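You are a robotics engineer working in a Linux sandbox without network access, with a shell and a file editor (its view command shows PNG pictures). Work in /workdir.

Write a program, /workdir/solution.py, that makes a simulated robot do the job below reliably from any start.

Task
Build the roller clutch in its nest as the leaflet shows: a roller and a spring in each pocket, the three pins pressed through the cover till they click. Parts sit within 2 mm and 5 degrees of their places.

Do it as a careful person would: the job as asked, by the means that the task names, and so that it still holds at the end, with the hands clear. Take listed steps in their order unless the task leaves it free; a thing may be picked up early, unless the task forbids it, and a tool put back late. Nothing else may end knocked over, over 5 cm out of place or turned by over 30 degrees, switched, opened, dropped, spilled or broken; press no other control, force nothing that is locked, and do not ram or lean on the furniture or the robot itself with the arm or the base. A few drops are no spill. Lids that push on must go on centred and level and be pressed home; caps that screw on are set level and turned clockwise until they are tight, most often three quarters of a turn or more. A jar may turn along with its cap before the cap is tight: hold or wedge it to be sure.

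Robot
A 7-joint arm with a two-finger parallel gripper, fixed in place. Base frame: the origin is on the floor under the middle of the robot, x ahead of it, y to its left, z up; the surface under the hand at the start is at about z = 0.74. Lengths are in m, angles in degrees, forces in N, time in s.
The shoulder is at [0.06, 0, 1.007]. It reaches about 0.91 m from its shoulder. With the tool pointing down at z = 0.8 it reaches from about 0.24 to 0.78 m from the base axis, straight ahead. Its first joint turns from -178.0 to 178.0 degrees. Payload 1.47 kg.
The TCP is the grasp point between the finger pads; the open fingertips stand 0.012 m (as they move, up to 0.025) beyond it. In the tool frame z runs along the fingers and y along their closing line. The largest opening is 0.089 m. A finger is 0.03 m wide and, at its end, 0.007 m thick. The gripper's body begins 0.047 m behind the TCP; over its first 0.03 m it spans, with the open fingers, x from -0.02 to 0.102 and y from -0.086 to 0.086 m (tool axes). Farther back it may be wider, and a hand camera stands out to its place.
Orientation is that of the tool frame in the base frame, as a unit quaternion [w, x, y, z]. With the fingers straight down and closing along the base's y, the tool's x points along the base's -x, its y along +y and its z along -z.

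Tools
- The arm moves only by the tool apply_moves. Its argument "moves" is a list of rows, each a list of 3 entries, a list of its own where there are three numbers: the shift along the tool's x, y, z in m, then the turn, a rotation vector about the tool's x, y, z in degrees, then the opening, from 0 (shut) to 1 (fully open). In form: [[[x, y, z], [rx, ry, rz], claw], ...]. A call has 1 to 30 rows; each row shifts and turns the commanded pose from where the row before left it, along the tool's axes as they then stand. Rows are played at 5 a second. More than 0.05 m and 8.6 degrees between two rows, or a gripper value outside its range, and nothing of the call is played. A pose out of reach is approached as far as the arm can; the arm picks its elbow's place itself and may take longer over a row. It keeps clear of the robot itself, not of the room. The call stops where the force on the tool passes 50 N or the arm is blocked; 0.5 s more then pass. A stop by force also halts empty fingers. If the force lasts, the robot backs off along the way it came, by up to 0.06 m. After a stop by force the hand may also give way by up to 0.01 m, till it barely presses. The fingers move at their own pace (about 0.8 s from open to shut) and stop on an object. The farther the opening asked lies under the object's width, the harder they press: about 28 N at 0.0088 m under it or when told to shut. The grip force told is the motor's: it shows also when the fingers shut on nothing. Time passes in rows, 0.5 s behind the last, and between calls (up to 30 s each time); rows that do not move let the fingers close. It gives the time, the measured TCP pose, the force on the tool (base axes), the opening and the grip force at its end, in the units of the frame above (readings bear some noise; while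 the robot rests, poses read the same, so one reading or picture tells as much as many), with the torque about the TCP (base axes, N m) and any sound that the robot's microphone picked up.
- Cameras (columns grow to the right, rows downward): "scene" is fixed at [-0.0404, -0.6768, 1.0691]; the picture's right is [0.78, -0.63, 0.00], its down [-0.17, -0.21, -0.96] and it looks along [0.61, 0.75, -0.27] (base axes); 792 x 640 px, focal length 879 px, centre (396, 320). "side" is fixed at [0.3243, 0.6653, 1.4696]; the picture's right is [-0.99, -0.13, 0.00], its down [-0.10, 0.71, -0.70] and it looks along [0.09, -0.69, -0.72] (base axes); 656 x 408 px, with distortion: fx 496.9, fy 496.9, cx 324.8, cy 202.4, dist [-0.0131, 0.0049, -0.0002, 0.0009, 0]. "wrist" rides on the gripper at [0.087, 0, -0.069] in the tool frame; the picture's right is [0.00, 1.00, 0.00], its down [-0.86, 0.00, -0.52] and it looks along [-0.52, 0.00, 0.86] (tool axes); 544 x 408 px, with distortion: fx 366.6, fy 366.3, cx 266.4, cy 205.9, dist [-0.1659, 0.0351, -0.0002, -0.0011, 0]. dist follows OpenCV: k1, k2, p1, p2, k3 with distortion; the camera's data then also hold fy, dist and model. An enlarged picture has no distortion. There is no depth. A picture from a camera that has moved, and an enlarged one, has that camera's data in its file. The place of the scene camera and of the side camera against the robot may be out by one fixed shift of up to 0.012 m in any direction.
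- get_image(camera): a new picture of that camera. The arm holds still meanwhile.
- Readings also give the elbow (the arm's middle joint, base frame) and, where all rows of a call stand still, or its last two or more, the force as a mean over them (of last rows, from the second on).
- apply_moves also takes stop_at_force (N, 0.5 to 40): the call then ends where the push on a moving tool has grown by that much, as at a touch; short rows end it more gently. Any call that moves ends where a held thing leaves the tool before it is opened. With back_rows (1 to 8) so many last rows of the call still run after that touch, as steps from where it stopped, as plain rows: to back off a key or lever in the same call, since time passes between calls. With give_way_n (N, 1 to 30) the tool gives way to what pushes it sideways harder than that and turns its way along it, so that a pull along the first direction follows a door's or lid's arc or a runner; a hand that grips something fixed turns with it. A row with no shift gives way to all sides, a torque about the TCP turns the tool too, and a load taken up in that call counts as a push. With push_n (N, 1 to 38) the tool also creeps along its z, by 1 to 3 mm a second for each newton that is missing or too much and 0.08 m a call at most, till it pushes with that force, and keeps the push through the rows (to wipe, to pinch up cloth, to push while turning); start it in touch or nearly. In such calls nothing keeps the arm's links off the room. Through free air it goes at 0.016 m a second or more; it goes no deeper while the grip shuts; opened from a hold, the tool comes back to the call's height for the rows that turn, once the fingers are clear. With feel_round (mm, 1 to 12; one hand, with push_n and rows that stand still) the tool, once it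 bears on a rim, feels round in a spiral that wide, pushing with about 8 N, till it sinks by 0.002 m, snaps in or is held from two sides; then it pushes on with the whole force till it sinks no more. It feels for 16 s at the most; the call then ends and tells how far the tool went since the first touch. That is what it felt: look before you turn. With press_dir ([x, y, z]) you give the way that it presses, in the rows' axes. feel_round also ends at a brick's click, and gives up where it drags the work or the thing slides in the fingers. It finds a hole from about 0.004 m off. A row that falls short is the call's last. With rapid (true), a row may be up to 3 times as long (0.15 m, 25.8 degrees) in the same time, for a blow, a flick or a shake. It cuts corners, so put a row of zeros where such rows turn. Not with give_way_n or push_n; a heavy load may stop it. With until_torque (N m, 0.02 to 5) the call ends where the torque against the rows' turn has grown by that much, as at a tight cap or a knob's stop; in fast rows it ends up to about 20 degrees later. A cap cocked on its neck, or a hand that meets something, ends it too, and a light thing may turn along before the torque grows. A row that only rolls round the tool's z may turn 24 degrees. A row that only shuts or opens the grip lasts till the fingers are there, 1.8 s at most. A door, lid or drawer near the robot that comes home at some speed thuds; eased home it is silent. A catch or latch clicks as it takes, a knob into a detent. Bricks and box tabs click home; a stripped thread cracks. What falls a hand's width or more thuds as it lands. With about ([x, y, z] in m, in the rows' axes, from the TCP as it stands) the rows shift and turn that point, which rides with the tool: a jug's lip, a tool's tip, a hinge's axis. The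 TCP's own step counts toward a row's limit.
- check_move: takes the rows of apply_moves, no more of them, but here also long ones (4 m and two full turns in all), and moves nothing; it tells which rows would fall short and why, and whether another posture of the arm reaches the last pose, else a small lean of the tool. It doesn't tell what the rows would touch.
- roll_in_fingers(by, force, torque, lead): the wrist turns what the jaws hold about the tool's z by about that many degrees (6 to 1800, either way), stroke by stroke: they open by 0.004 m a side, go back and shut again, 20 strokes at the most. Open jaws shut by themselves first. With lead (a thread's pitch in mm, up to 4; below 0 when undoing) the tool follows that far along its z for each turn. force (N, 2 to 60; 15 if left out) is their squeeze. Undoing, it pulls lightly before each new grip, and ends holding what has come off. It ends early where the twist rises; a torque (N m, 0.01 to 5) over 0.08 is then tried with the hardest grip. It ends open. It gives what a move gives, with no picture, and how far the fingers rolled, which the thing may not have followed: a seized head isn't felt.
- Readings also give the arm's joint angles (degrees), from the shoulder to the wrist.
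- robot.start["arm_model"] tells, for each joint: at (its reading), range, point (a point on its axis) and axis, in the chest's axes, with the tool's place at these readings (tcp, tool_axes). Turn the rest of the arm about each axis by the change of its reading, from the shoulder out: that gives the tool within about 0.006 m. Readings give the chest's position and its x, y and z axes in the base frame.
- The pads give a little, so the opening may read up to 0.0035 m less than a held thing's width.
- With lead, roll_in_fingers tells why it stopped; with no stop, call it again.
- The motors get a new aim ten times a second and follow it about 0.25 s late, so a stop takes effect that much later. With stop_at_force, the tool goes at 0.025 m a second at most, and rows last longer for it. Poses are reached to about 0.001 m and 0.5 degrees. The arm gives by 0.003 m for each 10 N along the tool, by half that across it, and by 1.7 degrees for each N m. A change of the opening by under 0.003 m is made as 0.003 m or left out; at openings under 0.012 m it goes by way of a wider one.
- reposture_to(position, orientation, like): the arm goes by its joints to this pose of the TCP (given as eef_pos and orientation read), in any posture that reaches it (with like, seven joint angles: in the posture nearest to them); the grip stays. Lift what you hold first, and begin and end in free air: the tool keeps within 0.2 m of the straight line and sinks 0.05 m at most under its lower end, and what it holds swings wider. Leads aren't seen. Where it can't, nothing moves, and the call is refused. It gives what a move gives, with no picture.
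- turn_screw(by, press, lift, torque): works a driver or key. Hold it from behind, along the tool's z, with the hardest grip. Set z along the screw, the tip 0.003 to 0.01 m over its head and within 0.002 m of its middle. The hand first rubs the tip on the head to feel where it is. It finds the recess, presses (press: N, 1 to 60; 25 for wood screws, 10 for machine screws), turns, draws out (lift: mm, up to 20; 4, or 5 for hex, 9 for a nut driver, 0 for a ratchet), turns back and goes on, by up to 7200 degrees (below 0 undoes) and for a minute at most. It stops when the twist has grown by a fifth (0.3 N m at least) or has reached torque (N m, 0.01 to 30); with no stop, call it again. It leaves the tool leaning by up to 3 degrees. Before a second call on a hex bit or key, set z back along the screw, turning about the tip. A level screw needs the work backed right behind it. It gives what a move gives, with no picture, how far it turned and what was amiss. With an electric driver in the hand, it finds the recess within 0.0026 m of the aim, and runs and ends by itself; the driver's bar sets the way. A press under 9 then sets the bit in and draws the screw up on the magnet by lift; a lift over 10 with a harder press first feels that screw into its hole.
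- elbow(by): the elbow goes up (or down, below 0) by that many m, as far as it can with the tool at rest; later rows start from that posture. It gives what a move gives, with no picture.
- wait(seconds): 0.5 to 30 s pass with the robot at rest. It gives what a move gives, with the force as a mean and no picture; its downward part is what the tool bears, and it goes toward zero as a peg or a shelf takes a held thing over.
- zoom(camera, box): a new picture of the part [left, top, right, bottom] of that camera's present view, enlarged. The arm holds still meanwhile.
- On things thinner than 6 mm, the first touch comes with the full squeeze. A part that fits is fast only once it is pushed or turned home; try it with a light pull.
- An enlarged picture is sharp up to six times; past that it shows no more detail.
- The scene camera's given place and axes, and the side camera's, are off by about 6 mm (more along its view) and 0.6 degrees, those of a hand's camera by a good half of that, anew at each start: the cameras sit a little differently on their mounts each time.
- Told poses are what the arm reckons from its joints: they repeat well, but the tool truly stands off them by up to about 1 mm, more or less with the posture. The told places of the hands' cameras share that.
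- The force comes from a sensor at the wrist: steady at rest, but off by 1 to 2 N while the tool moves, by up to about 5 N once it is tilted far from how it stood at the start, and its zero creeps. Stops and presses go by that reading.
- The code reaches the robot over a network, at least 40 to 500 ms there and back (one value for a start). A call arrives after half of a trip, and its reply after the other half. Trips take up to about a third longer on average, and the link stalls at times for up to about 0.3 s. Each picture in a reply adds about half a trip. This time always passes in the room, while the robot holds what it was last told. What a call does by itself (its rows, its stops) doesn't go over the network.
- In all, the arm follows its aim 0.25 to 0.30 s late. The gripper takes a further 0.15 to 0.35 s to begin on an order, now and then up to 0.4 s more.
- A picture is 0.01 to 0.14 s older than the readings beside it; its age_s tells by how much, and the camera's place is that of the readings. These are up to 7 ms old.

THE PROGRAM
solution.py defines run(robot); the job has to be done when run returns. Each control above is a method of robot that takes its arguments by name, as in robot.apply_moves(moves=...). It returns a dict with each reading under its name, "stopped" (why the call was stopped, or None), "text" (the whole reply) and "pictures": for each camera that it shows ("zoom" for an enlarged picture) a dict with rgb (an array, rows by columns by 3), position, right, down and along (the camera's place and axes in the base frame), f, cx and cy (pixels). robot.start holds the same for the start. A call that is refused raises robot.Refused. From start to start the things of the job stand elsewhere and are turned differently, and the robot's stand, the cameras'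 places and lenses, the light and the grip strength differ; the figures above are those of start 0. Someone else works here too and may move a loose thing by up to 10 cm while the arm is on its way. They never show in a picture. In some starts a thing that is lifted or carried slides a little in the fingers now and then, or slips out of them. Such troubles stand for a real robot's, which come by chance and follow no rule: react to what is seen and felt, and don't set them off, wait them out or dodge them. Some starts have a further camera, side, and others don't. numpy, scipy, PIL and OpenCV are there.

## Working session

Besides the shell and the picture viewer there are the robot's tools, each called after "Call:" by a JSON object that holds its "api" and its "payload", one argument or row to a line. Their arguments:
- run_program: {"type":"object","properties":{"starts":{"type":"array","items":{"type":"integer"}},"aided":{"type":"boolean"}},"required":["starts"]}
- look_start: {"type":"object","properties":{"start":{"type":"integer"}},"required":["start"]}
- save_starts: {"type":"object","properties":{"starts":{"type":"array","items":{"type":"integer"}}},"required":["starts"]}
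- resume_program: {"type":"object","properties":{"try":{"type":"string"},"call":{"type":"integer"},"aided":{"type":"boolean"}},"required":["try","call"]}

Start 0 reads:
clock: 0.0
eef_pos: [0.5334, -0.0214, 1.0267]
orientation: [0.0, 0.001, 1.0, -0.001]
ft_force: [0.0, 0.0, 0.0]
ft_torque: [0.0, 0.0, 0.0]
grip_width: 0.0887
gripper_force: 0.0
joint angles: [-107.7, -51.6, 73.4, 104.1, 48.8, 93.7, 141.0]
elbow: [0.175, 0.1948, 1.2009]
chest position: [-0.0001, -0.0001, 1.007]
chest axes: [[1.0, -0.0004, 0.0], [0.0004, 1.0, 0.0], [0.0, 0.0, 1.0]]
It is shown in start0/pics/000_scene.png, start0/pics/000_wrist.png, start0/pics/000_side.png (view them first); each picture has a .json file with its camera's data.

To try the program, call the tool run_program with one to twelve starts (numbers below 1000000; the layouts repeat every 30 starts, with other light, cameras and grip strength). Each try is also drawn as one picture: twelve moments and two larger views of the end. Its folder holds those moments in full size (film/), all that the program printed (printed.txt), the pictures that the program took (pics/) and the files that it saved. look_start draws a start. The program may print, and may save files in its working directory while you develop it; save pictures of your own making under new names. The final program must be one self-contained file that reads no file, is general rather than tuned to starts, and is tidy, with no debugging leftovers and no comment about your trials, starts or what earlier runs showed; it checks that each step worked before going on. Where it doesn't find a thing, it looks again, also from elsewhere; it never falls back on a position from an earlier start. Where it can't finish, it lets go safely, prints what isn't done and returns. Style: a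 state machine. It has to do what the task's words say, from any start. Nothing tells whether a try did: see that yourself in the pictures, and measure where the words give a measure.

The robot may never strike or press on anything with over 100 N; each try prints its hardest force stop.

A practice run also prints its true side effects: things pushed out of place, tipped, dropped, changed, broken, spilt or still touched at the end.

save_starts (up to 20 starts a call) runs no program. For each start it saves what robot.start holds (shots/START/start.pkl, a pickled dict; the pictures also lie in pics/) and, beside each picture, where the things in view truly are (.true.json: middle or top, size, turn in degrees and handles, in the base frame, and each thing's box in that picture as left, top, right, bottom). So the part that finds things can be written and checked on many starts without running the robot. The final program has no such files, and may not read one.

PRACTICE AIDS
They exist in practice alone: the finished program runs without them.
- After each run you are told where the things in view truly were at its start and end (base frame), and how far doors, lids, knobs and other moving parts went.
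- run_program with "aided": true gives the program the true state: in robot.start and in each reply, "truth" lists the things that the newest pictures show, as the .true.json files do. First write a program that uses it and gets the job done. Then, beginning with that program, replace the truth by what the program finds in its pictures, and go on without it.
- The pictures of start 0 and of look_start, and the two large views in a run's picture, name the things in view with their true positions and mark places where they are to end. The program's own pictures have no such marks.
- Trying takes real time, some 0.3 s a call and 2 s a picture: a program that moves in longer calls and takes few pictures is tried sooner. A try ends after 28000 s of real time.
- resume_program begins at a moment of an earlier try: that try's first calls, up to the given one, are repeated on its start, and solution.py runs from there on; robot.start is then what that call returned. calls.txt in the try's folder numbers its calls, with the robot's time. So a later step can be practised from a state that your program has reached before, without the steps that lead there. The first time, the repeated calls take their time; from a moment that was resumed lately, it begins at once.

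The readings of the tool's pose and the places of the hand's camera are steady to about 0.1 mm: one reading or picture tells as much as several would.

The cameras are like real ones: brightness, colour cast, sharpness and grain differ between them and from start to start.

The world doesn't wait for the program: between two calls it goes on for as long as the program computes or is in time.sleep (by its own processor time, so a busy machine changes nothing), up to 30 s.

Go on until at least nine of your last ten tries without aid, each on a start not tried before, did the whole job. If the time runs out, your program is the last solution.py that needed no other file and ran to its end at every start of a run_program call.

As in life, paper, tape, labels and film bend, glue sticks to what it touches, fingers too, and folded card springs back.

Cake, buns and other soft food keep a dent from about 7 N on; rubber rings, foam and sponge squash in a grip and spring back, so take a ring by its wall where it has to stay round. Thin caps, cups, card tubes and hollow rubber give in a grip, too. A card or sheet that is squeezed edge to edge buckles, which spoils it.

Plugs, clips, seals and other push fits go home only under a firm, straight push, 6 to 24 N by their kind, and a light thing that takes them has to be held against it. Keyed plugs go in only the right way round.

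```bash
cd /workdir; ls -laR . | head -50; cat start0/pics/*.json; nproc; free -g; python3 -c "import cv2, numpy, scipy; print(cv2.__version__, numpy.__version__, scipy.__version__)"
```

```text
.:
total 16
drwxr-xr-x  4 agent agent 4096 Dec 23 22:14 .
drwxr-xr-x 22 root  root  4096 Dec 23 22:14 ..
drwxr-xr-x  2 agent agent 4096 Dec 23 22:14 pics
drwxr-xr-x  3 agent agent 4096 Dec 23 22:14 start0

./pics:
total 8
drwxr-xr-x 2 agent agent 4096 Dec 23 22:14 .
drwxr-xr-x 4 agent agent 4096 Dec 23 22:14 ..

./start0:
total 12
drwxr-xr-x 3 agent agent 4096 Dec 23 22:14 .
drwxr-xr-x 4 agent agent 4096 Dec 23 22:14 ..
drwxr-xr-x 2 agent agent 4096 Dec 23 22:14 pics

./start0/pics:
total 1412
drwxr-xr-x 2 agent agent   4096 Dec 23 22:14 .
drwxr-xr-x 3 agent agent   4096 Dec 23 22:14 ..
-rw-r--r-- 1 agent agent    200 Jan  1  1970 000_scene.json
-rw-r--r-- 1 agent agent 802419 Jan  1  1970 000_scene.png
-rw-r--r-- 1 agent agent    278 Jan  1  1970 000_side.json
-rw-r--r-- 1 agent agent 372199 Jan  1  1970 000_side.png
-rw-r--r-- 1 agent agent    278 Jan  1  1970 000_wrist.json
-rw-r--r-- 1 agent agent 246941 Jan  1  1970 000_wrist.png
{"position": [-0.0404, -0.6768, 1.0691], "right": [0.7769, -0.6296, 0.0], "down": [-0.1691, -0.2086, -0.9633], "along": [0.6065, 0.7484, -0.2686], "f": 879.2, "cx": 396.0, "cy": 320.0, "age_s": 0.113}{"position": [0.3243, 0.6653, 1.4696], "right": [-0.9911, -0.1329, 0.0], "down": [-0.0953, 0.7109, -0.6968], "along": [0.0926, -0.6907, -0.7172], "f": 496.9, "cx": 324.8, "cy": 202.4, "fy": 496.9, "dist": [-0.0131, 0.0049, -0.0002, 0.0009, 0], "model": "radial", "age_s": 0.094}{"position": [0.4468, -0.0217, 1.0961], "right": [-0.0005, 1.0, -0.0021], "down": [0.8556, 0.0015, 0.5178], "along": [0.5178, -0.0014, -0.8555], "f": 366.6, "cx": 266.4, "cy": 205.9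, "fy": 366.3, "dist": [-0.1659, 0.0351, -0.0002, -0.0011, 0], "model": "radial", "age_s": 0.045}2
               total        used        free      shared  buff/cache   available
Mem:               3           0           3           0           0           3
Swap:              0           0           0
4.12.0 2.3.5 1.16.1
```

View /workdir/start0/pics/000_scene.png

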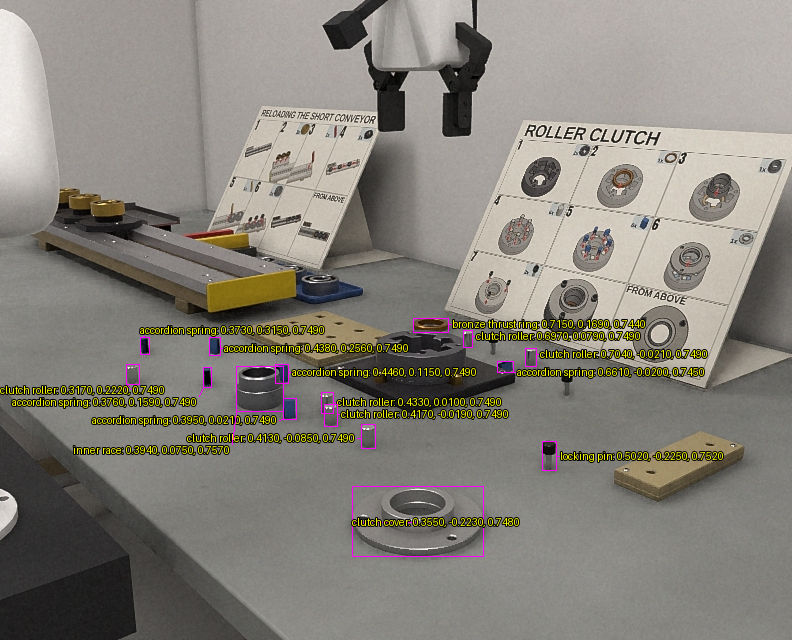

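View /workdir/start0/pics/000_wrist.png

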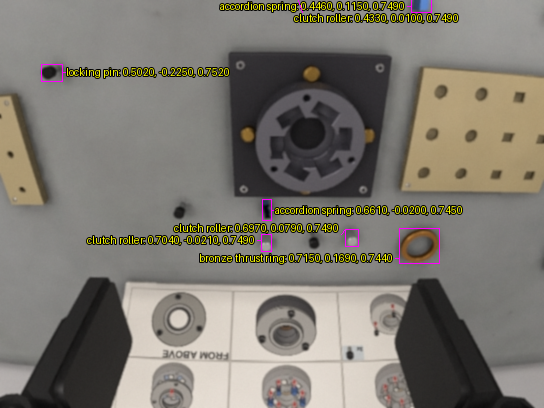

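View /workdir/start0/pics/000_side.png

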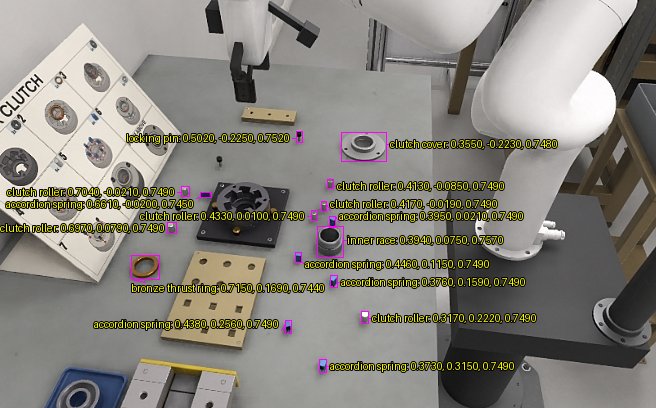

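Call:
{"api": "save_starts", "payload": {
  "starts": [0,1,2,3,4,5,6,7,8,9,10,11,12,13,14,15,16,17,18,19]
}}

```text
shots/0: start.pkl, pics/000_scene.true.json, pics/000_wrist.true.json, pics/000_side.true.json
shots/1: start.pkl, pics/000_scene.true.json, pics/000_wrist.true.json, pics/000_side.true.json
shots/2: start.pkl, pics/000_scene.true.json, pics/000_wrist.true.json, pics/000_side.true.json
shots/3: start.pkl, pics/000_scene.true.json, pics/000_wrist.true.json, pics/000_side.true.json
shots/4: start.pkl, pics/000_scene.true.json, pics/000_wrist.true.json, pics/000_side.true.json
shots/5: start.pkl, pics/000_scene.true.json, pics/000_wrist.true.json, pics/000_side.true.json
shots/6: start.pkl, pics/000_scene.true.json, pics/000_wrist.true.json, pics/000_side.true.json
shots/7: start.pkl, pics/000_scene.true.json, pics/000_wrist.true.json, pics/000_side.true.json
shots/8: start.pkl, pics/000_scene.true.json, pics/000_wrist.true.json, pics/000_side.true.json
shots/9: start.pkl, pics/000_scene.true.json, pics/000_wrist.true.json, pics/000_side.true.json
shots/10: start.pkl, pics/000_scene.true.json, pics/000_wrist.true.json, pics/000_side.true.json
shots/11: start.pkl, pics/000_scene.true.json, pics/000_wrist.true.json, pics/000_side.true.json
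shots/12: start.pkl, pics/000_scene.true.json, pics/000_wrist.true.json, pics/000_side.true.json
shots/13: start.pkl, pics/000_scene.true.json, pics/000_wrist.true.json, pics/000_side.true.json
shots/14: start.pkl, pics/000_scene.true.json, pics/000_wrist.true.json, pics/000_side.true.json
shots/15: start.pkl, pics/000_scene.true.json, pics/000_wrist.true.json, pics/000_side.true.json
shots/16: start.pkl, pics/000_scene.true.json, pics/000_wrist.true.json, pics/000_side.true.json
shots/17: start.pkl, pics/000_scene.true.json, pics/000_wrist.true.json, pics/000_side.true.json
shots/18: start.pkl, pics/000_scene.true.json, pics/000_wrist.true.json, pics/000_side.true.json
shots/19: start.pkl, pics/000_scene.true.json, pics/000_wrist.true.json, pics/000_side.true.json
```

```bash
cd /workdir; ls shots/0 shots/0/pics; cat shots/0/pics/000_scene.true.json; echo; cat shots/0/pics/000_wrist.true.json; python3 -c "
import pickle
d=pickle.load(open('shots/0/start.pkl','rb'))
for k,v in d.items():
    if k=='pictures':
        for c,p in v.items(): print(c,{a:(b.shape if hasattr(b,'shape') and a=='rgb' else b) for a,b in p.items()})
    else: print(k,v)
"
```

```text
shots/0:
pics
start.pkl

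shots/0/pics:
000_scene.json
000_scene.png
000_scene.true.json
000_side.json
000_side.png
000_side.true.json
000_wrist.json
000_wrist.png
000_wrist.true.json
{"time_s": 0.0, "things": [{"name": "clutch roller", "centre": [0.317, 0.222, 0.749], "size": [0.012, 0.012, 0.019], "yaw": -149.0, "tilt": 0, "foot_top_z": [0.74, 0.759], "box": [126, 364, 139, 384]}, {"name": "accordion spring", "centre": [0.376, 0.159, 0.749], "size": [0.011, 0.009, 0.019], "yaw": 69.0, "tilt": 0, "foot_top_z": [0.74, 0.759], "box": [203, 367, 211, 387]}, {"name": "clutch roller", "centre": [0.413, -0.085, 0.749], "size": [0.012, 0.012, 0.019], "yaw": -8.0, "tilt": 0, "foot_top_z": [0.74, 0.759], "box": [361, 424, 375, 448]}, {"name": "accordion spring", "centre": [0.438, 0.256, 0.749], "size": [0.011, 0.009, 0.019], "yaw": 114.0, "tilt": 0, "foot_top_z": [0.74, 0.759], "box": [209, 337, 220, 355]}, {"name": "clutch roller", "centre": [0.704, -0.021, 0.749], "size": [0.012, 0.012, 0.019], "yaw": -51.0, "tilt": 0, "foot_top_z": [0.74, 0.759], "box": [525, 348, 536, 366]}, {"name": "accordion spring", "centre": [0.446, 0.115, 0.749], "size": [0.011, 0.009, 0.019], "yaw": -172.0, "tilt": 0, "foot_top_z": [0.74, 0.759], "box": [275, 364, 288, 383]}, {"name": "clutch roller", "centre": [0.433, 0.01, 0.749], "size": [0.012, 0.012, 0.019], "yaw": 178.0, "tilt": 0, "foot_top_z": [0.74, 0.759], "box": [321, 392, 333, 413]}, {"name": "accordion spring", "centre": [0.373, 0.315, 0.749], "size": [0.011, 0.009, 0.019], "yaw": -97.0, "tilt": 0, "foot_top_z": [0.74, 0.759], "box": [140, 337, 149, 354]}, {"name": "clutch roller", "centre": [0.417, -0.019, 0.749], "size": [0.012, 0.012, 0.019], "yaw": -21.0, "tilt": 0, "foot_top_z": [0.74, 0.759], "box": [324, 404, 337, 426]}, {"name": "accordion spring", "centre":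 [0.395, 0.021, 0.749], "size": [0.011, 0.009, 0.019], "yaw": -19.0, "tilt": 0, "foot_top_z": [0.74, 0.759], "box": [283, 398, 296, 419]}, {"name": "clutch roller", "centre": [0.697, 0.079, 0.749], "size": [0.012, 0.012, 0.019], "yaw": 12.0, "tilt": 0, "foot_top_z": [0.74, 0.759], "box": [463, 330, 472, 347]}, {"name": "accordion spring", "centre": [0.661, -0.02, 0.745], "size": [0.011, 0.009, 0.019], "yaw": -173.0, "tilt": 90, "foot_top_z": [0.74, 0.751], "box": [497, 361, 513, 372]}, {"name": "bronze thrust ring", "centre": [0.715, 0.169, 0.744], "size": [0.048, 0.048, 0.008], "yaw": -180.0, "tilt": 0, "foot_top_z": [0.74, 0.748], "box": [413, 318, 448, 332]}, {"name": "inner race", "centre": [0.394, 0.075, 0.757], "size": [0.048, 0.048, 0.034], "yaw": 84.0, "tilt": 0, "foot_top_z": [0.74, 0.774], "box": [236, 366, 283, 411]}, {"name": "clutch cover", "centre": [0.355, -0.223, 0.748], "size": [0.1, 0.098, 0.017], "yaw": -12.0, "tilt": 0, "foot_top_z": [0.74, 0.757], "box": [352, 486, 483, 556]}, {"name": "locking pin", "centre": [0.502, -0.225, 0.752], "size": [0.012, 0.012, 0.025], "yaw": 108.0, "tilt": 0, "foot_top_z": [0.74, 0.765], "box": [542, 441, 556, 470]}]}
{"time_s": 0.0, "things": [{"name": "clutch roller", "centre": [0.317, 0.222, 0.749], "size": [0.012, 0.012, 0.019], "yaw": -149.0, "tilt": 0, "foot_top_z": [0.74, 0.759]}, {"name": "accordion spring", "centre": [0.376, 0.159, 0.749], "size": [0.011, 0.009, 0.019], "yaw": 69.0, "tilt": 0, "foot_top_z": [0.74, 0.759]}, {"name": "clutch roller", "centre": [0.413, -0.085, 0.749], "size": [0.012, 0.012, 0.019], "yaw": -8.0, "tilt": 0, "foot_top_z": [0.74, 0.759]}, {"name": "accordion spring", "centre": [0.438, 0.256, 0.749], "size": [0.011, 0.009, 0.019], "yaw": 114.0, "tilt": 0, "foot_top_z": [0.74, 0.759]}, {"name":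 "clutch roller", "centre": [0.704, -0.021, 0.749], "size": [0.012, 0.012, 0.019], "yaw": -51.0, "tilt": 0, "foot_top_z": [0.74, 0.759], "box": [261, 234, 271, 251]}, {"name": "accordion spring", "centre": [0.446, 0.115, 0.749], "size": [0.011, 0.009, 0.019], "yaw": -172.0, "tilt": 0, "foot_top_z": [0.74, 0.759], "box": [411, -4, 431, 12]}, {"name": "clutch roller", "centre": [0.433, 0.01, 0.749], "size": [0.012, 0.012, 0.019], "yaw": 178.0, "tilt": 0, "foot_top_z": [0.74, 0.759], "box": [294, -27, 311, -11]}, {"name": "accordion spring", "centre": [0.373, 0.315, 0.749], "size": [0.011, 0.009, 0.019], "yaw": -97.0, "tilt": 0, "foot_top_z": [0.74, 0.759]}, {"name": "clutch roller", "centre": [0.417, -0.019, 0.749], "size": [0.012, 0.012, 0.019], "yaw": -21.0, "tilt": 0, "foot_top_z": [0.74, 0.759]}, {"name": "accordion spring", "centre": [0.395, 0.021, 0.749], "size": [0.011, 0.009, 0.019], "yaw": -19.0, "tilt": 0, "foot_top_z": [0.74, 0.759]}, {"name": "clutch roller", "centre": [0.697, 0.079, 0.749], "size": [0.012, 0.012, 0.019], "yaw": 12.0, "tilt": 0, "foot_top_z": [0.74, 0.759], "box": [345, 229, 358, 246]}, {"name": "accordion spring", "centre": [0.661, -0.02, 0.745], "size": [0.011, 0.009, 0.019], "yaw": -173.0, "tilt": 90, "foot_top_z": [0.74, 0.751], "box": [262, 199, 271, 220]}, {"name": "bronze thrust ring", "centre": [0.715, 0.169, 0.744], "size": [0.048, 0.048, 0.008], "yaw": -180.0, "tilt": 0, "foot_top_z": [0.74, 0.748], "box": [399, 228, 439, 263]}, {"name": "inner race", "centre": [0.394, 0.075, 0.757], "size": [0.048, 0.048, 0.034], "yaw": 84.0, "tilt": 0, "foot_top_z": [0.74, 0.774]}, {"name": "clutch cover", "centre": [0.355, -0.223, 0.748], "size": [0.1, 0.098, 0.017], "yaw": -12.0, "tilt": 0, "foot_top_z": [0.74, 0.757]}, {"name": "locking pin", "centre":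 [0.502, -0.225, 0.752], "size": [0.012, 0.012, 0.025], "yaw": 108.0, "tilt": 0, "foot_top_z": [0.74, 0.765], "box": [41, 64, 62, 81]}]}stopped None
text clock: 0.0
eef_pos: [0.5334, -0.0214, 1.0267]
orientation: [0.0, 0.001, 1.0, -0.001]
ft_force: [0.0, 0.0, 0.0]
ft_torque: [0.0, 0.0, 0.0]
grip_width: 0.0887
gripper_force: 0.0
joint angles: [-107.7, -51.6, 73.4, 104.1, 48.8, 93.7, 141.0]
elbow: [0.175, 0.1948, 1.2009]
chest position: [-0.0001, -0.0001, 1.007]
chest axes: [[1.0, -0.0004, 0.0], [0.0004, 1.0, 0.0], [0.0, 0.0, 1.0]]
clock 0.0
eef_pos [0.5334, -0.0214, 1.0267]
orientation [0.0, 0.001, 1.0, -0.001]
ft_force [0.0, 0.0, 0.0]
ft_torque [0.0, 0.0, 0.0]
grip_width 0.0887
gripper_force 0.0
joint angles [-107.7, -51.6, 73.4, 104.1, 48.8, 93.7, 141.0]
elbow [0.175, 0.1948, 1.2009]
chest position [-0.0001, -0.0001, 1.007]
chest axes [[1.0, -0.0004, 0.0], [0.0004, 1.0, 0.0], [0.0, 0.0, 1.0]]
scene {'position': array([-0.0404, -0.6768,  1.0691]), 'right': array([ 0.7769, -0.6296,  0.    ]), 'down': array([-0.1691, -0.2086, -0.9633]), 'along': array([ 0.6065,  0.7484, -0.2686]), 'f': 879.2, 'cx': 396.0, 'cy': 320.0, 'age_s': 0.113, 'rgb': (640, 792, 3)}
wrist {'position': array([ 0.4468, -0.0217,  1.0961]), 'right': array([-5.0e-04,  1.0e+00, -2.1e-03]), 'down': array([0.8556, 0.0015, 0.5178]), 'along': array([ 0.5178, -0.0014, -0.8555]), 'f': 366.6, 'cx': 266.4, 'cy': 205.9, 'fy': 366.3, 'dist': array([-0.1659,  0.0351, -0.0002, -0.0011,  0.    ]), 'model': 'radial', 'age_s': 0.045, 'rgb': (408, 544, 3)}
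side {'position': array([0.3243, 0.6653, 1.4696]), 'right': array([-0.9911, -0.1329,  0.    ]), 'down': array([-0.0953,  0.7109, -0.6968]), 'along': array([ 0.0926, -0.6907, -0.7172]), 'f': 496.9, 'cx': 324.8, 'cy': 202.4, 'fy': 496.9, 'dist': array([-0.0131,  0.0049, -0.0002,  0.0009,  0.    ]), 'model': 'radial', 'age_s': 0.094, 'rgb': (408, 656, 3)}
arm_model {'at': [-107.69, -51.64, 73.44, 104.13, 48.78, 93.71, 141.0], 'range': [[-175.0, 175.0], [-116.0, 118.0], [-175.0, 175.0], [-3.0, 181.0], [-175.0, 175.0], [-95.0, 178.0], [-175.0, 175.0]], 'point': [[0.06, 0.0, 0.0], [0.06, 0.0, 0.0], [0.1298, 0.2189, 0.1818], [0.1749, 0.1947, 0.1936], [0.4746, 0.027, 0.2668], [0.4746, 0.027, 0.2668], [0.5336, -0.021, 0.1698]], 'axis': [[0.0, 0.0, 1.0], [0.9527, -0.3039, 0.0], [0.2383, 0.747, 0.6206], [0.4523, 0.4801, -0.7516], [0.7752, -0.6283, 0.0652], [0.6297, 0.7768, -0.0015], [-0.0006, -0.0015, -1.0]], 'slides': [False, False, False, False, False, False, False], 'tcp': [0.5335, -0.0212, 0.02], 'tool_axes': [[-1.0, 0.0006, 0.0006], [0.0006, 1.0, -0.0015], [-0.0006, -0.0015, -1.0]]}
```

Call:
{"api": "save_starts", "payload": {
  "starts": [20,21,22,23,24,25,26,27,28,29]
}}

```text
shots/20: start.pkl, pics/000_scene.true.json, pics/000_wrist.true.json, pics/000_side.true.json
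shots/21: start.pkl, pics/000_scene.true.json, pics/000_wrist.true.json, pics/000_side.true.json
shots/22: start.pkl, pics/000_scene.true.json, pics/000_wrist.true.json, pics/000_side.true.json
shots/23: start.pkl, pics/000_scene.true.json, pics/000_wrist.true.json, pics/000_side.true.json
shots/24: start.pkl, pics/000_scene.true.json, pics/000_wrist.true.json, pics/000_side.true.json
shots/25: start.pkl, pics/000_scene.true.json, pics/000_wrist.true.json, pics/000_side.true.json
shots/26: start.pkl, pics/000_scene.true.json, pics/000_wrist.true.json, pics/000_side.true.json
shots/27: start.pkl, pics/000_scene.true.json, pics/000_wrist.true.json, pics/000_side.true.json
shots/28: start.pkl, pics/000_scene.true.json, pics/000_wrist.true.json, pics/000_side.true.json
shots/29: start.pkl, pics/000_scene.true.json, pics/000_wrist.true.json, pics/000_side.true.json
```

```bash
cd /workdir; cat > summ.py <<'E'
import json,glob,pickle,collections
for s in range(30):
    th={}
    for c in ('scene','wrist','side'):
        try: d=json.load(open(f'shots/{s}/pics/000_{c}.true.json'))
        except: continue
        for t in d['things']: th[(t['name'],tuple(t['centre']))]=t
    st=pickle.load(open(f'shots/{s}/start.pkl','rb'))
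    cnt=collections.Counter(k[0] for k in th)
    print(s,st['eef_pos'],list(st['pictures']),dict(cnt))
    print('    tilted:',[(t['name'],t['tilt']) for t in th.values() if t['tilt']>3], 'z',min(t['foot_top_z'][0] for t in th.values()), 'xr',min(t['centre'][0] for t in th.values()),max(t['centre'][0] for t in th.values()),'yr',min(t['centre'][1] for t in th.values()),max(t['centre'][1] for t in th.values()))
    print('    sizes',{t['name']:tuple(t['size']) for t in th.values()})
E
python3 summ.py
python3 - <<'E'
import cv2,numpy as np
for c,n in (('scene',(396,320)),):
    for k in range(2):
        ims=[cv2.resize(cv2.imread(f'/workdir/shots/{s}/pics/000_{c}.png'),n,interpolation=cv2.INTER_AREA) for s in range(k*15,k*15+15)]
        cv2.imwrite(f'/workdir/pics/m_{c}{k}.png',np.vstack([np.hstack(ims[i*5:i*5+5]) for i in range(3)]))
E
```

```text
0 [0.5334, -0.0214, 1.0267] ['scene', 'wrist', 'side'] {'clutch roller': 6, 'accordion spring': 6, 'bronze thrust ring': 1, 'inner race': 1, 'clutch cover': 1, 'locking pin': 1}
    tilted: [('accordion spring', 90)] z 0.74 xr 0.317 0.715 yr -0.225 0.315
    sizes {'clutch roller': (0.012, 0.012, 0.019), 'accordion spring': (0.011, 0.009, 0.019), 'bronze thrust ring': (0.048, 0.048, 0.008), 'inner race': (0.048, 0.048, 0.034), 'clutch cover': (0.1, 0.098, 0.017), 'locking pin': (0.012, 0.012, 0.025)}
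1 [0.3657, 0.3277, 1.0168] ['scene', 'wrist', 'side'] {'clutch roller': 6, 'accordion spring': 6, 'bronze thrust ring': 1, 'inner race': 1, 'clutch cover': 1, 'locking pin': 1}
    tilted: [('clutch roller', 90)] z 0.739 xr 0.349 0.776 yr -0.075 0.454
    sizes {'clutch roller': (0.012, 0.012, 0.019), 'accordion spring': (0.011, 0.009, 0.019), 'bronze thrust ring': (0.048, 0.048, 0.008), 'inner race': (0.048, 0.048, 0.034), 'clutch cover': (0.1, 0.098, 0.017), 'locking pin': (0.012, 0.012, 0.025)}
2 [0.4239, 0.1468, 1.0005] ['scene', 'wrist', 'side'] {'clutch roller': 6, 'accordion spring': 6, 'bronze thrust ring': 1, 'inner race': 1, 'clutch cover': 1, 'locking pin': 1}
    tilted: [('accordion spring', 90)] z 0.74 xr 0.302 0.739 yr -0.257 0.377
    sizes {'clutch roller': (0.012, 0.012, 0.019), 'accordion spring': (0.011, 0.009, 0.019), 'bronze thrust ring': (0.048, 0.048, 0.008), 'inner race': (0.048, 0.048, 0.034), 'clutch cover': (0.1, 0.098, 0.017), 'locking pin': (0.012, 0.012, 0.025)}
3 [0.2939, 0.2719, 1.016] ['scene', 'wrist', 'side'] {'clutch roller': 6, 'accordion spring': 6, 'bronze thrust ring': 1, 'inner race': 1, 'clutch cover': 1, 'locking pin': 1}
    tilted: [] z 0.74 xr 0.318 0.739 yr -0.132 0.333
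    sizes {'clutch roller': (0.012, 0.012, 0.019), 'accordion spring': (0.011, 0.009, 0.019), 'bronze thrust ring': (0.048, 0.048, 0.008), 'inner race': (0.048, 0.048, 0.034), 'clutch cover': (0.1, 0.098, 0.017), 'locking pin': (0.012, 0.012, 0.025)}
4 [0.4598, 0.0513, 1.0076] ['scene', 'wrist', 'side'] {'clutch roller': 6, 'accordion spring': 6, 'bronze thrust ring': 1, 'inner race': 1, 'clutch cover': 1, 'locking pin': 1}
    tilted: [] z 0.74 xr 0.393 0.754 yr -0.228 0.482
    sizes {'clutch roller': (0.012, 0.012, 0.019), 'accordion spring': (0.011, 0.009, 0.019), 'bronze thrust ring': (0.048, 0.048, 0.008), 'inner race': (0.048, 0.048, 0.034), 'clutch cover': (0.1, 0.098, 0.017), 'locking pin': (0.012, 0.012, 0.025)}
5 [0.4259, 0.3164, 1.0452] ['scene', 'wrist', 'side'] {'clutch roller': 6, 'accordion spring': 6, 'bronze thrust ring': 1, 'inner race': 1, 'clutch cover': 1, 'locking pin': 1}
    tilted: [] z 0.74 xr 0.363 0.728 yr -0.263 0.389
    sizes {'clutch roller': (0.012, 0.012, 0.019), 'accordion spring': (0.011, 0.009, 0.019), 'bronze thrust ring': (0.048, 0.048, 0.008), 'inner race': (0.048, 0.048, 0.034), 'clutch cover': (0.1, 0.098, 0.017), 'locking pin': (0.012, 0.012, 0.025)}
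6 [0.2628, 0.3661, 1.0853] ['scene', 'wrist', 'side'] {'clutch roller': 6, 'accordion spring': 6, 'bronze thrust ring': 1, 'inner race': 1, 'clutch cover': 1, 'locking pin': 1}
    tilted: [] z 0.74 xr 0.359 0.735 yr -0.333 0.468
    sizes {'clutch roller': (0.012, 0.012, 0.019), 'accordion spring': (0.011, 0.009, 0.019), 'bronze thrust ring': (0.048, 0.048, 0.008), 'inner race': (0.048, 0.048, 0.034), 'clutch cover': (0.1, 0.098, 0.017), 'locking pin': (0.012, 0.012, 0.025)}
7 [0.3607, 0.1375, 1.1066] ['scene', 'wrist', 'side'] {'clutch roller': 6, 'accordion spring': 6, 'bronze thrust ring': 1, 'inner race': 1, 'clutch cover': 1, 'locking pin': 1}
    tilted: [('clutch roller', 90)] z 0.739 xr 0.389 0.808 yr -0.193 0.343
    sizes {'clutch roller': (0.012, 0.012, 0.019), 'accordion spring': (0.011, 0.009, 0.019), 'bronze thrust ring': (0.048, 0.048, 0.008), 'inner race': (0.048, 0.048, 0.034), 'clutch cover': (0.1, 0.098, 0.017), 'locking pin': (0.012, 0.012, 0.025)}
8 [0.397, -0.2374, 1.0422] ['scene', 'wrist', 'side'] {'clutch roller': 6, 'accordion spring': 6, 'bronze thrust ring': 1, 'inner race': 1, 'clutch cover': 1, 'locking pin': 1}
    tilted: [] z 0.74 xr 0.378 0.786 yr -0.468 0.258
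    sizes {'clutch roller': (0.012, 0.012, 0.019), 'accordion spring': (0.011, 0.009, 0.019), 'bronze thrust ring': (0.048, 0.048, 0.008), 'inner race': (0.048, 0.048, 0.034), 'clutch cover': (0.1, 0.098, 0.017), 'locking pin': (0.012, 0.012, 0.025)}
9 [0.3361, 0.1368, 1.0584] ['scene', 'wrist', 'side'] {'clutch roller': 6, 'accordion spring': 6, 'bronze thrust ring': 1, 'inner race': 1, 'clutch cover': 1, 'locking pin': 1}
    tilted: [] z 0.74 xr 0.394 0.779 yr -0.286 0.456
    sizes {'clutch roller': (0.012, 0.012, 0.019), 'accordion spring': (0.011, 0.009, 0.019), 'bronze thrust ring': (0.048, 0.048, 0.008), 'inner race': (0.048, 0.048, 0.034), 'clutch cover': (0.1, 0.098, 0.017), 'locking pin': (0.012, 0.012, 0.025)}
10 [0.3901, -0.2146, 1.0609] ['scene', 'wrist', 'side'] {'clutch roller': 6, 'accordion spring': 6, 'bronze thrust ring': 1, 'inner race': 1, 'clutch cover': 1, 'locking pin': 1}
    tilted: [] z 0.74 xr 0.3 0.818 yr 0.018 0.469
    sizes {'clutch roller': (0.012, 0.012, 0.019), 'accordion spring': (0.011, 0.009, 0.019), 'bronze thrust ring': (0.048, 0.048, 0.008), 'inner race': (0.048, 0.048, 0.034), 'clutch cover': (0.1, 0.098, 0.017), 'locking pin': (0.012, 0.012, 0.025)}
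11 [0.4041, -0.0897, 1.0923] ['scene', 'wrist', 'side'] {'clutch roller': 6, 'accordion spring': 6, 'bronze thrust ring': 1, 'inner race': 1, 'clutch cover': 1, 'locking pin': 1}
    tilted: [('locking pin', 30)] z 0.737 xr 0.375 0.706 yr -0.119 0.498
    sizes {'clutch roller': (0.012, 0.012, 0.019), 'accordion spring': (0.011, 0.009, 0.019), 'bronze thrust ring': (0.048, 0.048, 0.008), 'inner race': (0.048, 0.048, 0.034), 'clutch cover': (0.1, 0.098, 0.017), 'locking pin': (0.012, 0.012, 0.025)}
12 [0.2934, 0.3014, 1.0373] ['scene', 'wrist', 'side'] {'clutch roller': 6, 'accordion spring': 6, 'bronze thrust ring': 1, 'inner race': 1, 'clutch cover': 1, 'locking pin': 1}
    tilted: [] z 0.74 xr 0.39 0.736 yr -0.221 0.556
    sizes {'clutch roller': (0.012, 0.012, 0.019), 'accordion spring': (0.011, 0.009, 0.019), 'bronze thrust ring': (0.048, 0.048, 0.008), 'inner race': (0.048, 0.048, 0.034), 'clutch cover': (0.1, 0.098, 0.017), 'locking pin': (0.012, 0.012, 0.025)}
13 [0.413, -0.2089, 1.0268] ['scene', 'wrist', 'side'] {'clutch roller': 6, 'accordion spring': 6, 'bronze thrust ring': 1, 'inner race': 1, 'clutch cover': 1, 'locking pin': 1}
    tilted: [('clutch roller', 90)] z 0.739 xr 0.426 0.78 yr -0.177 0.536
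    sizes {'clutch roller': (0.012, 0.012, 0.019), 'accordion spring': (0.011, 0.009, 0.019), 'bronze thrust ring': (0.048, 0.048, 0.008), 'inner race': (0.048, 0.048, 0.034), 'clutch cover': (0.1, 0.098, 0.017), 'locking pin': (0.012, 0.012, 0.025)}
14 [0.3908, -0.0208, 1.075] ['scene', 'wrist', 'side'] {'clutch roller': 6, 'accordion spring': 6, 'bronze thrust ring': 1, 'inner race': 1, 'clutch cover': 1, 'locking pin': 1}
    tilted: [] z 0.74 xr 0.342 0.747 yr -0.174 0.529
    sizes {'clutch roller': (0.012, 0.012, 0.019), 'accordion spring': (0.011, 0.009, 0.019), 'bronze thrust ring': (0.048, 0.048, 0.008), 'inner race': (0.048, 0.048, 0.034), 'clutch cover': (0.1, 0.098, 0.017), 'locking pin': (0.012, 0.012, 0.025)}
15 [0.3974, -0.2845, 1.0974] ['scene', 'wrist', 'side'] {'clutch roller': 6, 'accordion spring': 6, 'bronze thrust ring': 1, 'inner race': 1, 'clutch cover': 1, 'locking pin': 1}
    tilted: [] z 0.74 xr 0.401 0.737 yr -0.322 0.402
    sizes {'clutch roller': (0.012, 0.012, 0.019), 'accordion spring': (0.011, 0.009, 0.019), 'bronze thrust ring': (0.048, 0.048, 0.008), 'inner race': (0.048, 0.048, 0.034), 'clutch cover': (0.1, 0.098, 0.017), 'locking pin': (0.012, 0.012, 0.025)}
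16 [0.4491, 0.2816, 1.0038] ['scene', 'wrist', 'side'] {'clutch roller': 6, 'accordion spring': 6, 'bronze thrust ring': 1, 'inner race': 1, 'clutch cover': 1, 'locking pin': 1}
    tilted: [] z 0.74 xr 0.363 0.731 yr -0.353 0.402
    sizes {'clutch roller': (0.012, 0.012, 0.019), 'accordion spring': (0.011, 0.009, 0.019), 'bronze thrust ring': (0.048, 0.048, 0.008), 'inner race': (0.048, 0.048, 0.034), 'clutch cover': (0.1, 0.098, 0.017), 'locking pin': (0.012, 0.012, 0.025)}
17 [0.4326, 0.3129, 1.0135] ['scene', 'wrist', 'side'] {'clutch roller': 6, 'accordion spring': 6, 'bronze thrust ring': 1, 'inner race': 1, 'clutch cover': 1, 'locking pin': 1}
    tilted: [] z 0.74 xr 0.338 0.749 yr -0.164 0.286
    sizes {'clutch roller': (0.012, 0.012, 0.019), 'accordion spring': (0.011, 0.009, 0.019), 'bronze thrust ring': (0.048, 0.048, 0.008), 'inner race': (0.048, 0.048, 0.034), 'clutch cover': (0.1, 0.098, 0.017), 'locking pin': (0.012, 0.012, 0.025)}
18 [0.3729, 0.2984, 0.9979] ['scene', 'wrist', 'side'] {'clutch roller': 6, 'accordion spring': 6, 'bronze thrust ring': 1, 'inner race': 1, 'clutch cover': 1, 'locking pin': 1}
    tilted: [] z 0.74 xr 0.357 0.725 yr -0.168 0.388
    sizes {'clutch roller': (0.012, 0.012, 0.019), 'accordion spring': (0.011, 0.009, 0.019), 'bronze thrust ring': (0.048, 0.048, 0.008), 'inner race': (0.048, 0.048, 0.034), 'clutch cover': (0.1, 0.098, 0.017), 'locking pin': (0.012, 0.012, 0.025)}
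19 [0.4128, -0.2341, 1.0943] ['scene', 'wrist', 'side'] {'clutch roller': 6, 'accordion spring': 6, 'bronze thrust ring': 1, 'inner race': 1, 'clutch cover': 1, 'locking pin': 1}
    tilted: [] z 0.74 xr 0.502 0.801 yr -0.356 0.33
    sizes {'clutch roller': (0.012, 0.012, 0.019), 'accordion spring': (0.011, 0.009, 0.019), 'bronze thrust ring': (0.048, 0.048, 0.008), 'inner race': (0.048, 0.048, 0.034), 'clutch cover': (0.1, 0.098, 0.017), 'locking pin': (0.012, 0.012, 0.025)}
20 [0.4013, 0.3519, 1.0952] ['scene', 'wrist', 'side'] {'clutch roller': 6, 'accordion spring': 6, 'bronze thrust ring': 1, 'inner race': 1, 'clutch cover': 1, 'locking pin': 1}
    tilted: [] z 0.74 xr 0.414 0.763 yr -0.105 0.405
    sizes {'clutch roller': (0.012, 0.012, 0.019), 'accordion spring': (0.011, 0.009, 0.019), 'bronze thrust ring': (0.048, 0.048, 0.008), 'inner race': (0.048, 0.048, 0.034), 'clutch cover': (0.1, 0.098, 0.017), 'locking pin': (0.012, 0.012, 0.025)}
21 [0.4318, -0.1787, 1.0446] ['scene', 'wrist', 'side'] {'clutch roller': 6, 'accordion spring': 6, 'bronze thrust ring': 1, 'inner race': 1, 'clutch cover': 1, 'locking pin': 1}
    tilted: [('accordion spring', 90)] z 0.74 xr 0.402 0.747 yr -0.136 0.488
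    sizes {'clutch roller': (0.012, 0.012, 0.019), 'accordion spring': (0.011, 0.009, 0.019), 'bronze thrust ring': (0.048, 0.048, 0.008), 'inner race': (0.048, 0.048, 0.034), 'clutch cover': (0.1, 0.098, 0.017), 'locking pin': (0.012, 0.012, 0.025)}
22 [0.449, 0.2888, 1.0438] ['scene', 'wrist', 'side'] {'clutch roller': 6, 'accordion spring': 6, 'bronze thrust ring': 1, 'inner race': 1, 'clutch cover': 1, 'locking pin': 1}
    tilted: [] z 0.74 xr 0.304 0.724 yr -0.43 0.303
    sizes {'clutch roller': (0.012, 0.012, 0.019), 'accordion spring': (0.011, 0.009, 0.019), 'bronze thrust ring': (0.048, 0.048, 0.008), 'inner race': (0.048, 0.048, 0.034), 'clutch cover': (0.1, 0.098, 0.017), 'locking pin': (0.012, 0.012, 0.025)}
23 [0.2274, 0.3033, 1.0728] ['scene', 'wrist', 'side'] {'clutch roller': 6, 'accordion spring': 6, 'bronze thrust ring': 1, 'inner race': 1, 'clutch cover': 1, 'locking pin': 1}
    tilted: [] z 0.74 xr 0.407 0.722 yr -0.311 0.444
    sizes {'clutch roller': (0.012, 0.012, 0.019), 'accordion spring': (0.011, 0.009, 0.019), 'bronze thrust ring': (0.048, 0.048, 0.008), 'inner race': (0.048, 0.048, 0.034), 'clutch cover': (0.1, 0.098, 0.017), 'locking pin': (0.012, 0.012, 0.025)}
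24 [0.4534, -0.136, 1.0167] ['scene', 'wrist', 'side'] {'clutch roller': 6, 'accordion spring': 6, 'bronze thrust ring': 1, 'inner race': 1, 'clutch cover': 1, 'locking pin': 1}
    tilted: [] z 0.74 xr 0.337 0.731 yr -0.556 0.114
    sizes {'clutch roller': (0.012, 0.012, 0.019), 'accordion spring': (0.011, 0.009, 0.019), 'bronze thrust ring': (0.048, 0.048, 0.008), 'inner race': (0.048, 0.048, 0.034), 'clutch cover': (0.1, 0.098, 0.017), 'locking pin': (0.012, 0.012, 0.025)}
25 [0.4601, -0.0885, 1.0213] ['scene', 'wrist', 'side'] {'clutch roller': 6, 'accordion spring': 6, 'bronze thrust ring': 1, 'inner race': 1, 'clutch cover': 1, 'locking pin': 1}
    tilted: [] z 0.74 xr 0.364 0.725 yr -0.22 0.368
    sizes {'clutch roller': (0.012, 0.012, 0.019), 'accordion spring': (0.011, 0.009, 0.019), 'bronze thrust ring': (0.048, 0.048, 0.008), 'inner race': (0.048, 0.048, 0.034), 'clutch cover': (0.1, 0.098, 0.017), 'locking pin': (0.012, 0.012, 0.025)}
26 [0.3313, 0.3557, 1.0191] ['scene', 'wrist', 'side'] {'clutch roller': 6, 'accordion spring': 6, 'bronze thrust ring': 1, 'inner race': 1, 'clutch cover': 1, 'locking pin': 1}
    tilted: [] z 0.74 xr 0.398 0.764 yr -0.272 0.427
    sizes {'clutch roller': (0.012, 0.012, 0.019), 'accordion spring': (0.011, 0.009, 0.019), 'bronze thrust ring': (0.048, 0.048, 0.008), 'inner race': (0.048, 0.048, 0.034), 'clutch cover': (0.1, 0.098, 0.017), 'locking pin': (0.012, 0.012, 0.025)}
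27 [0.4525, -0.1958, 1.0112] ['scene', 'wrist', 'side'] {'clutch roller': 6, 'accordion spring': 6, 'bronze thrust ring': 1, 'inner race': 1, 'clutch cover': 1, 'locking pin': 1}
    tilted: [] z 0.74 xr 0.357 0.738 yr -0.332 0.338
    sizes {'clutch roller': (0.012, 0.012, 0.019), 'accordion spring': (0.011, 0.009, 0.019), 'bronze thrust ring': (0.048, 0.048, 0.008), 'inner race': (0.048, 0.048, 0.034), 'clutch cover': (0.1, 0.098, 0.017), 'locking pin': (0.012, 0.012, 0.025)}
28 [0.3534, 0.3708, 1.0109] ['scene', 'wrist', 'side'] {'clutch roller': 6, 'accordion spring': 6, 'bronze thrust ring': 1, 'inner race': 1, 'clutch cover': 1, 'locking pin': 1}
    tilted: [] z 0.74 xr 0.385 0.783 yr -0.319 0.457
    sizes {'clutch roller': (0.012, 0.012, 0.019), 'accordion spring': (0.011, 0.009, 0.019), 'bronze thrust ring': (0.048, 0.048, 0.008), 'inner race': (0.048, 0.048, 0.034), 'clutch cover': (0.1, 0.098, 0.017), 'locking pin': (0.012, 0.012, 0.025)}
29 [0.4165, 0.2013, 1.0414] ['scene', 'wrist', 'side'] {'clutch roller': 6, 'accordion spring': 6, 'bronze thrust ring': 1, 'inner race': 1, 'clutch cover': 1, 'locking pin': 1}
    tilted: [] z 0.74 xr 0.38 0.748 yr -0.087 0.437
    sizes {'clutch roller': (0.012, 0.012, 0.019), 'accordion spring': (0.011, 0.009, 0.019), 'bronze thrust ring': (0.048, 0.048, 0.008), 'inner race': (0.048, 0.048, 0.034), 'clutch cover': (0.1, 0.098, 0.017), 'locking pin': (0.012, 0.012, 0.025)}
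```

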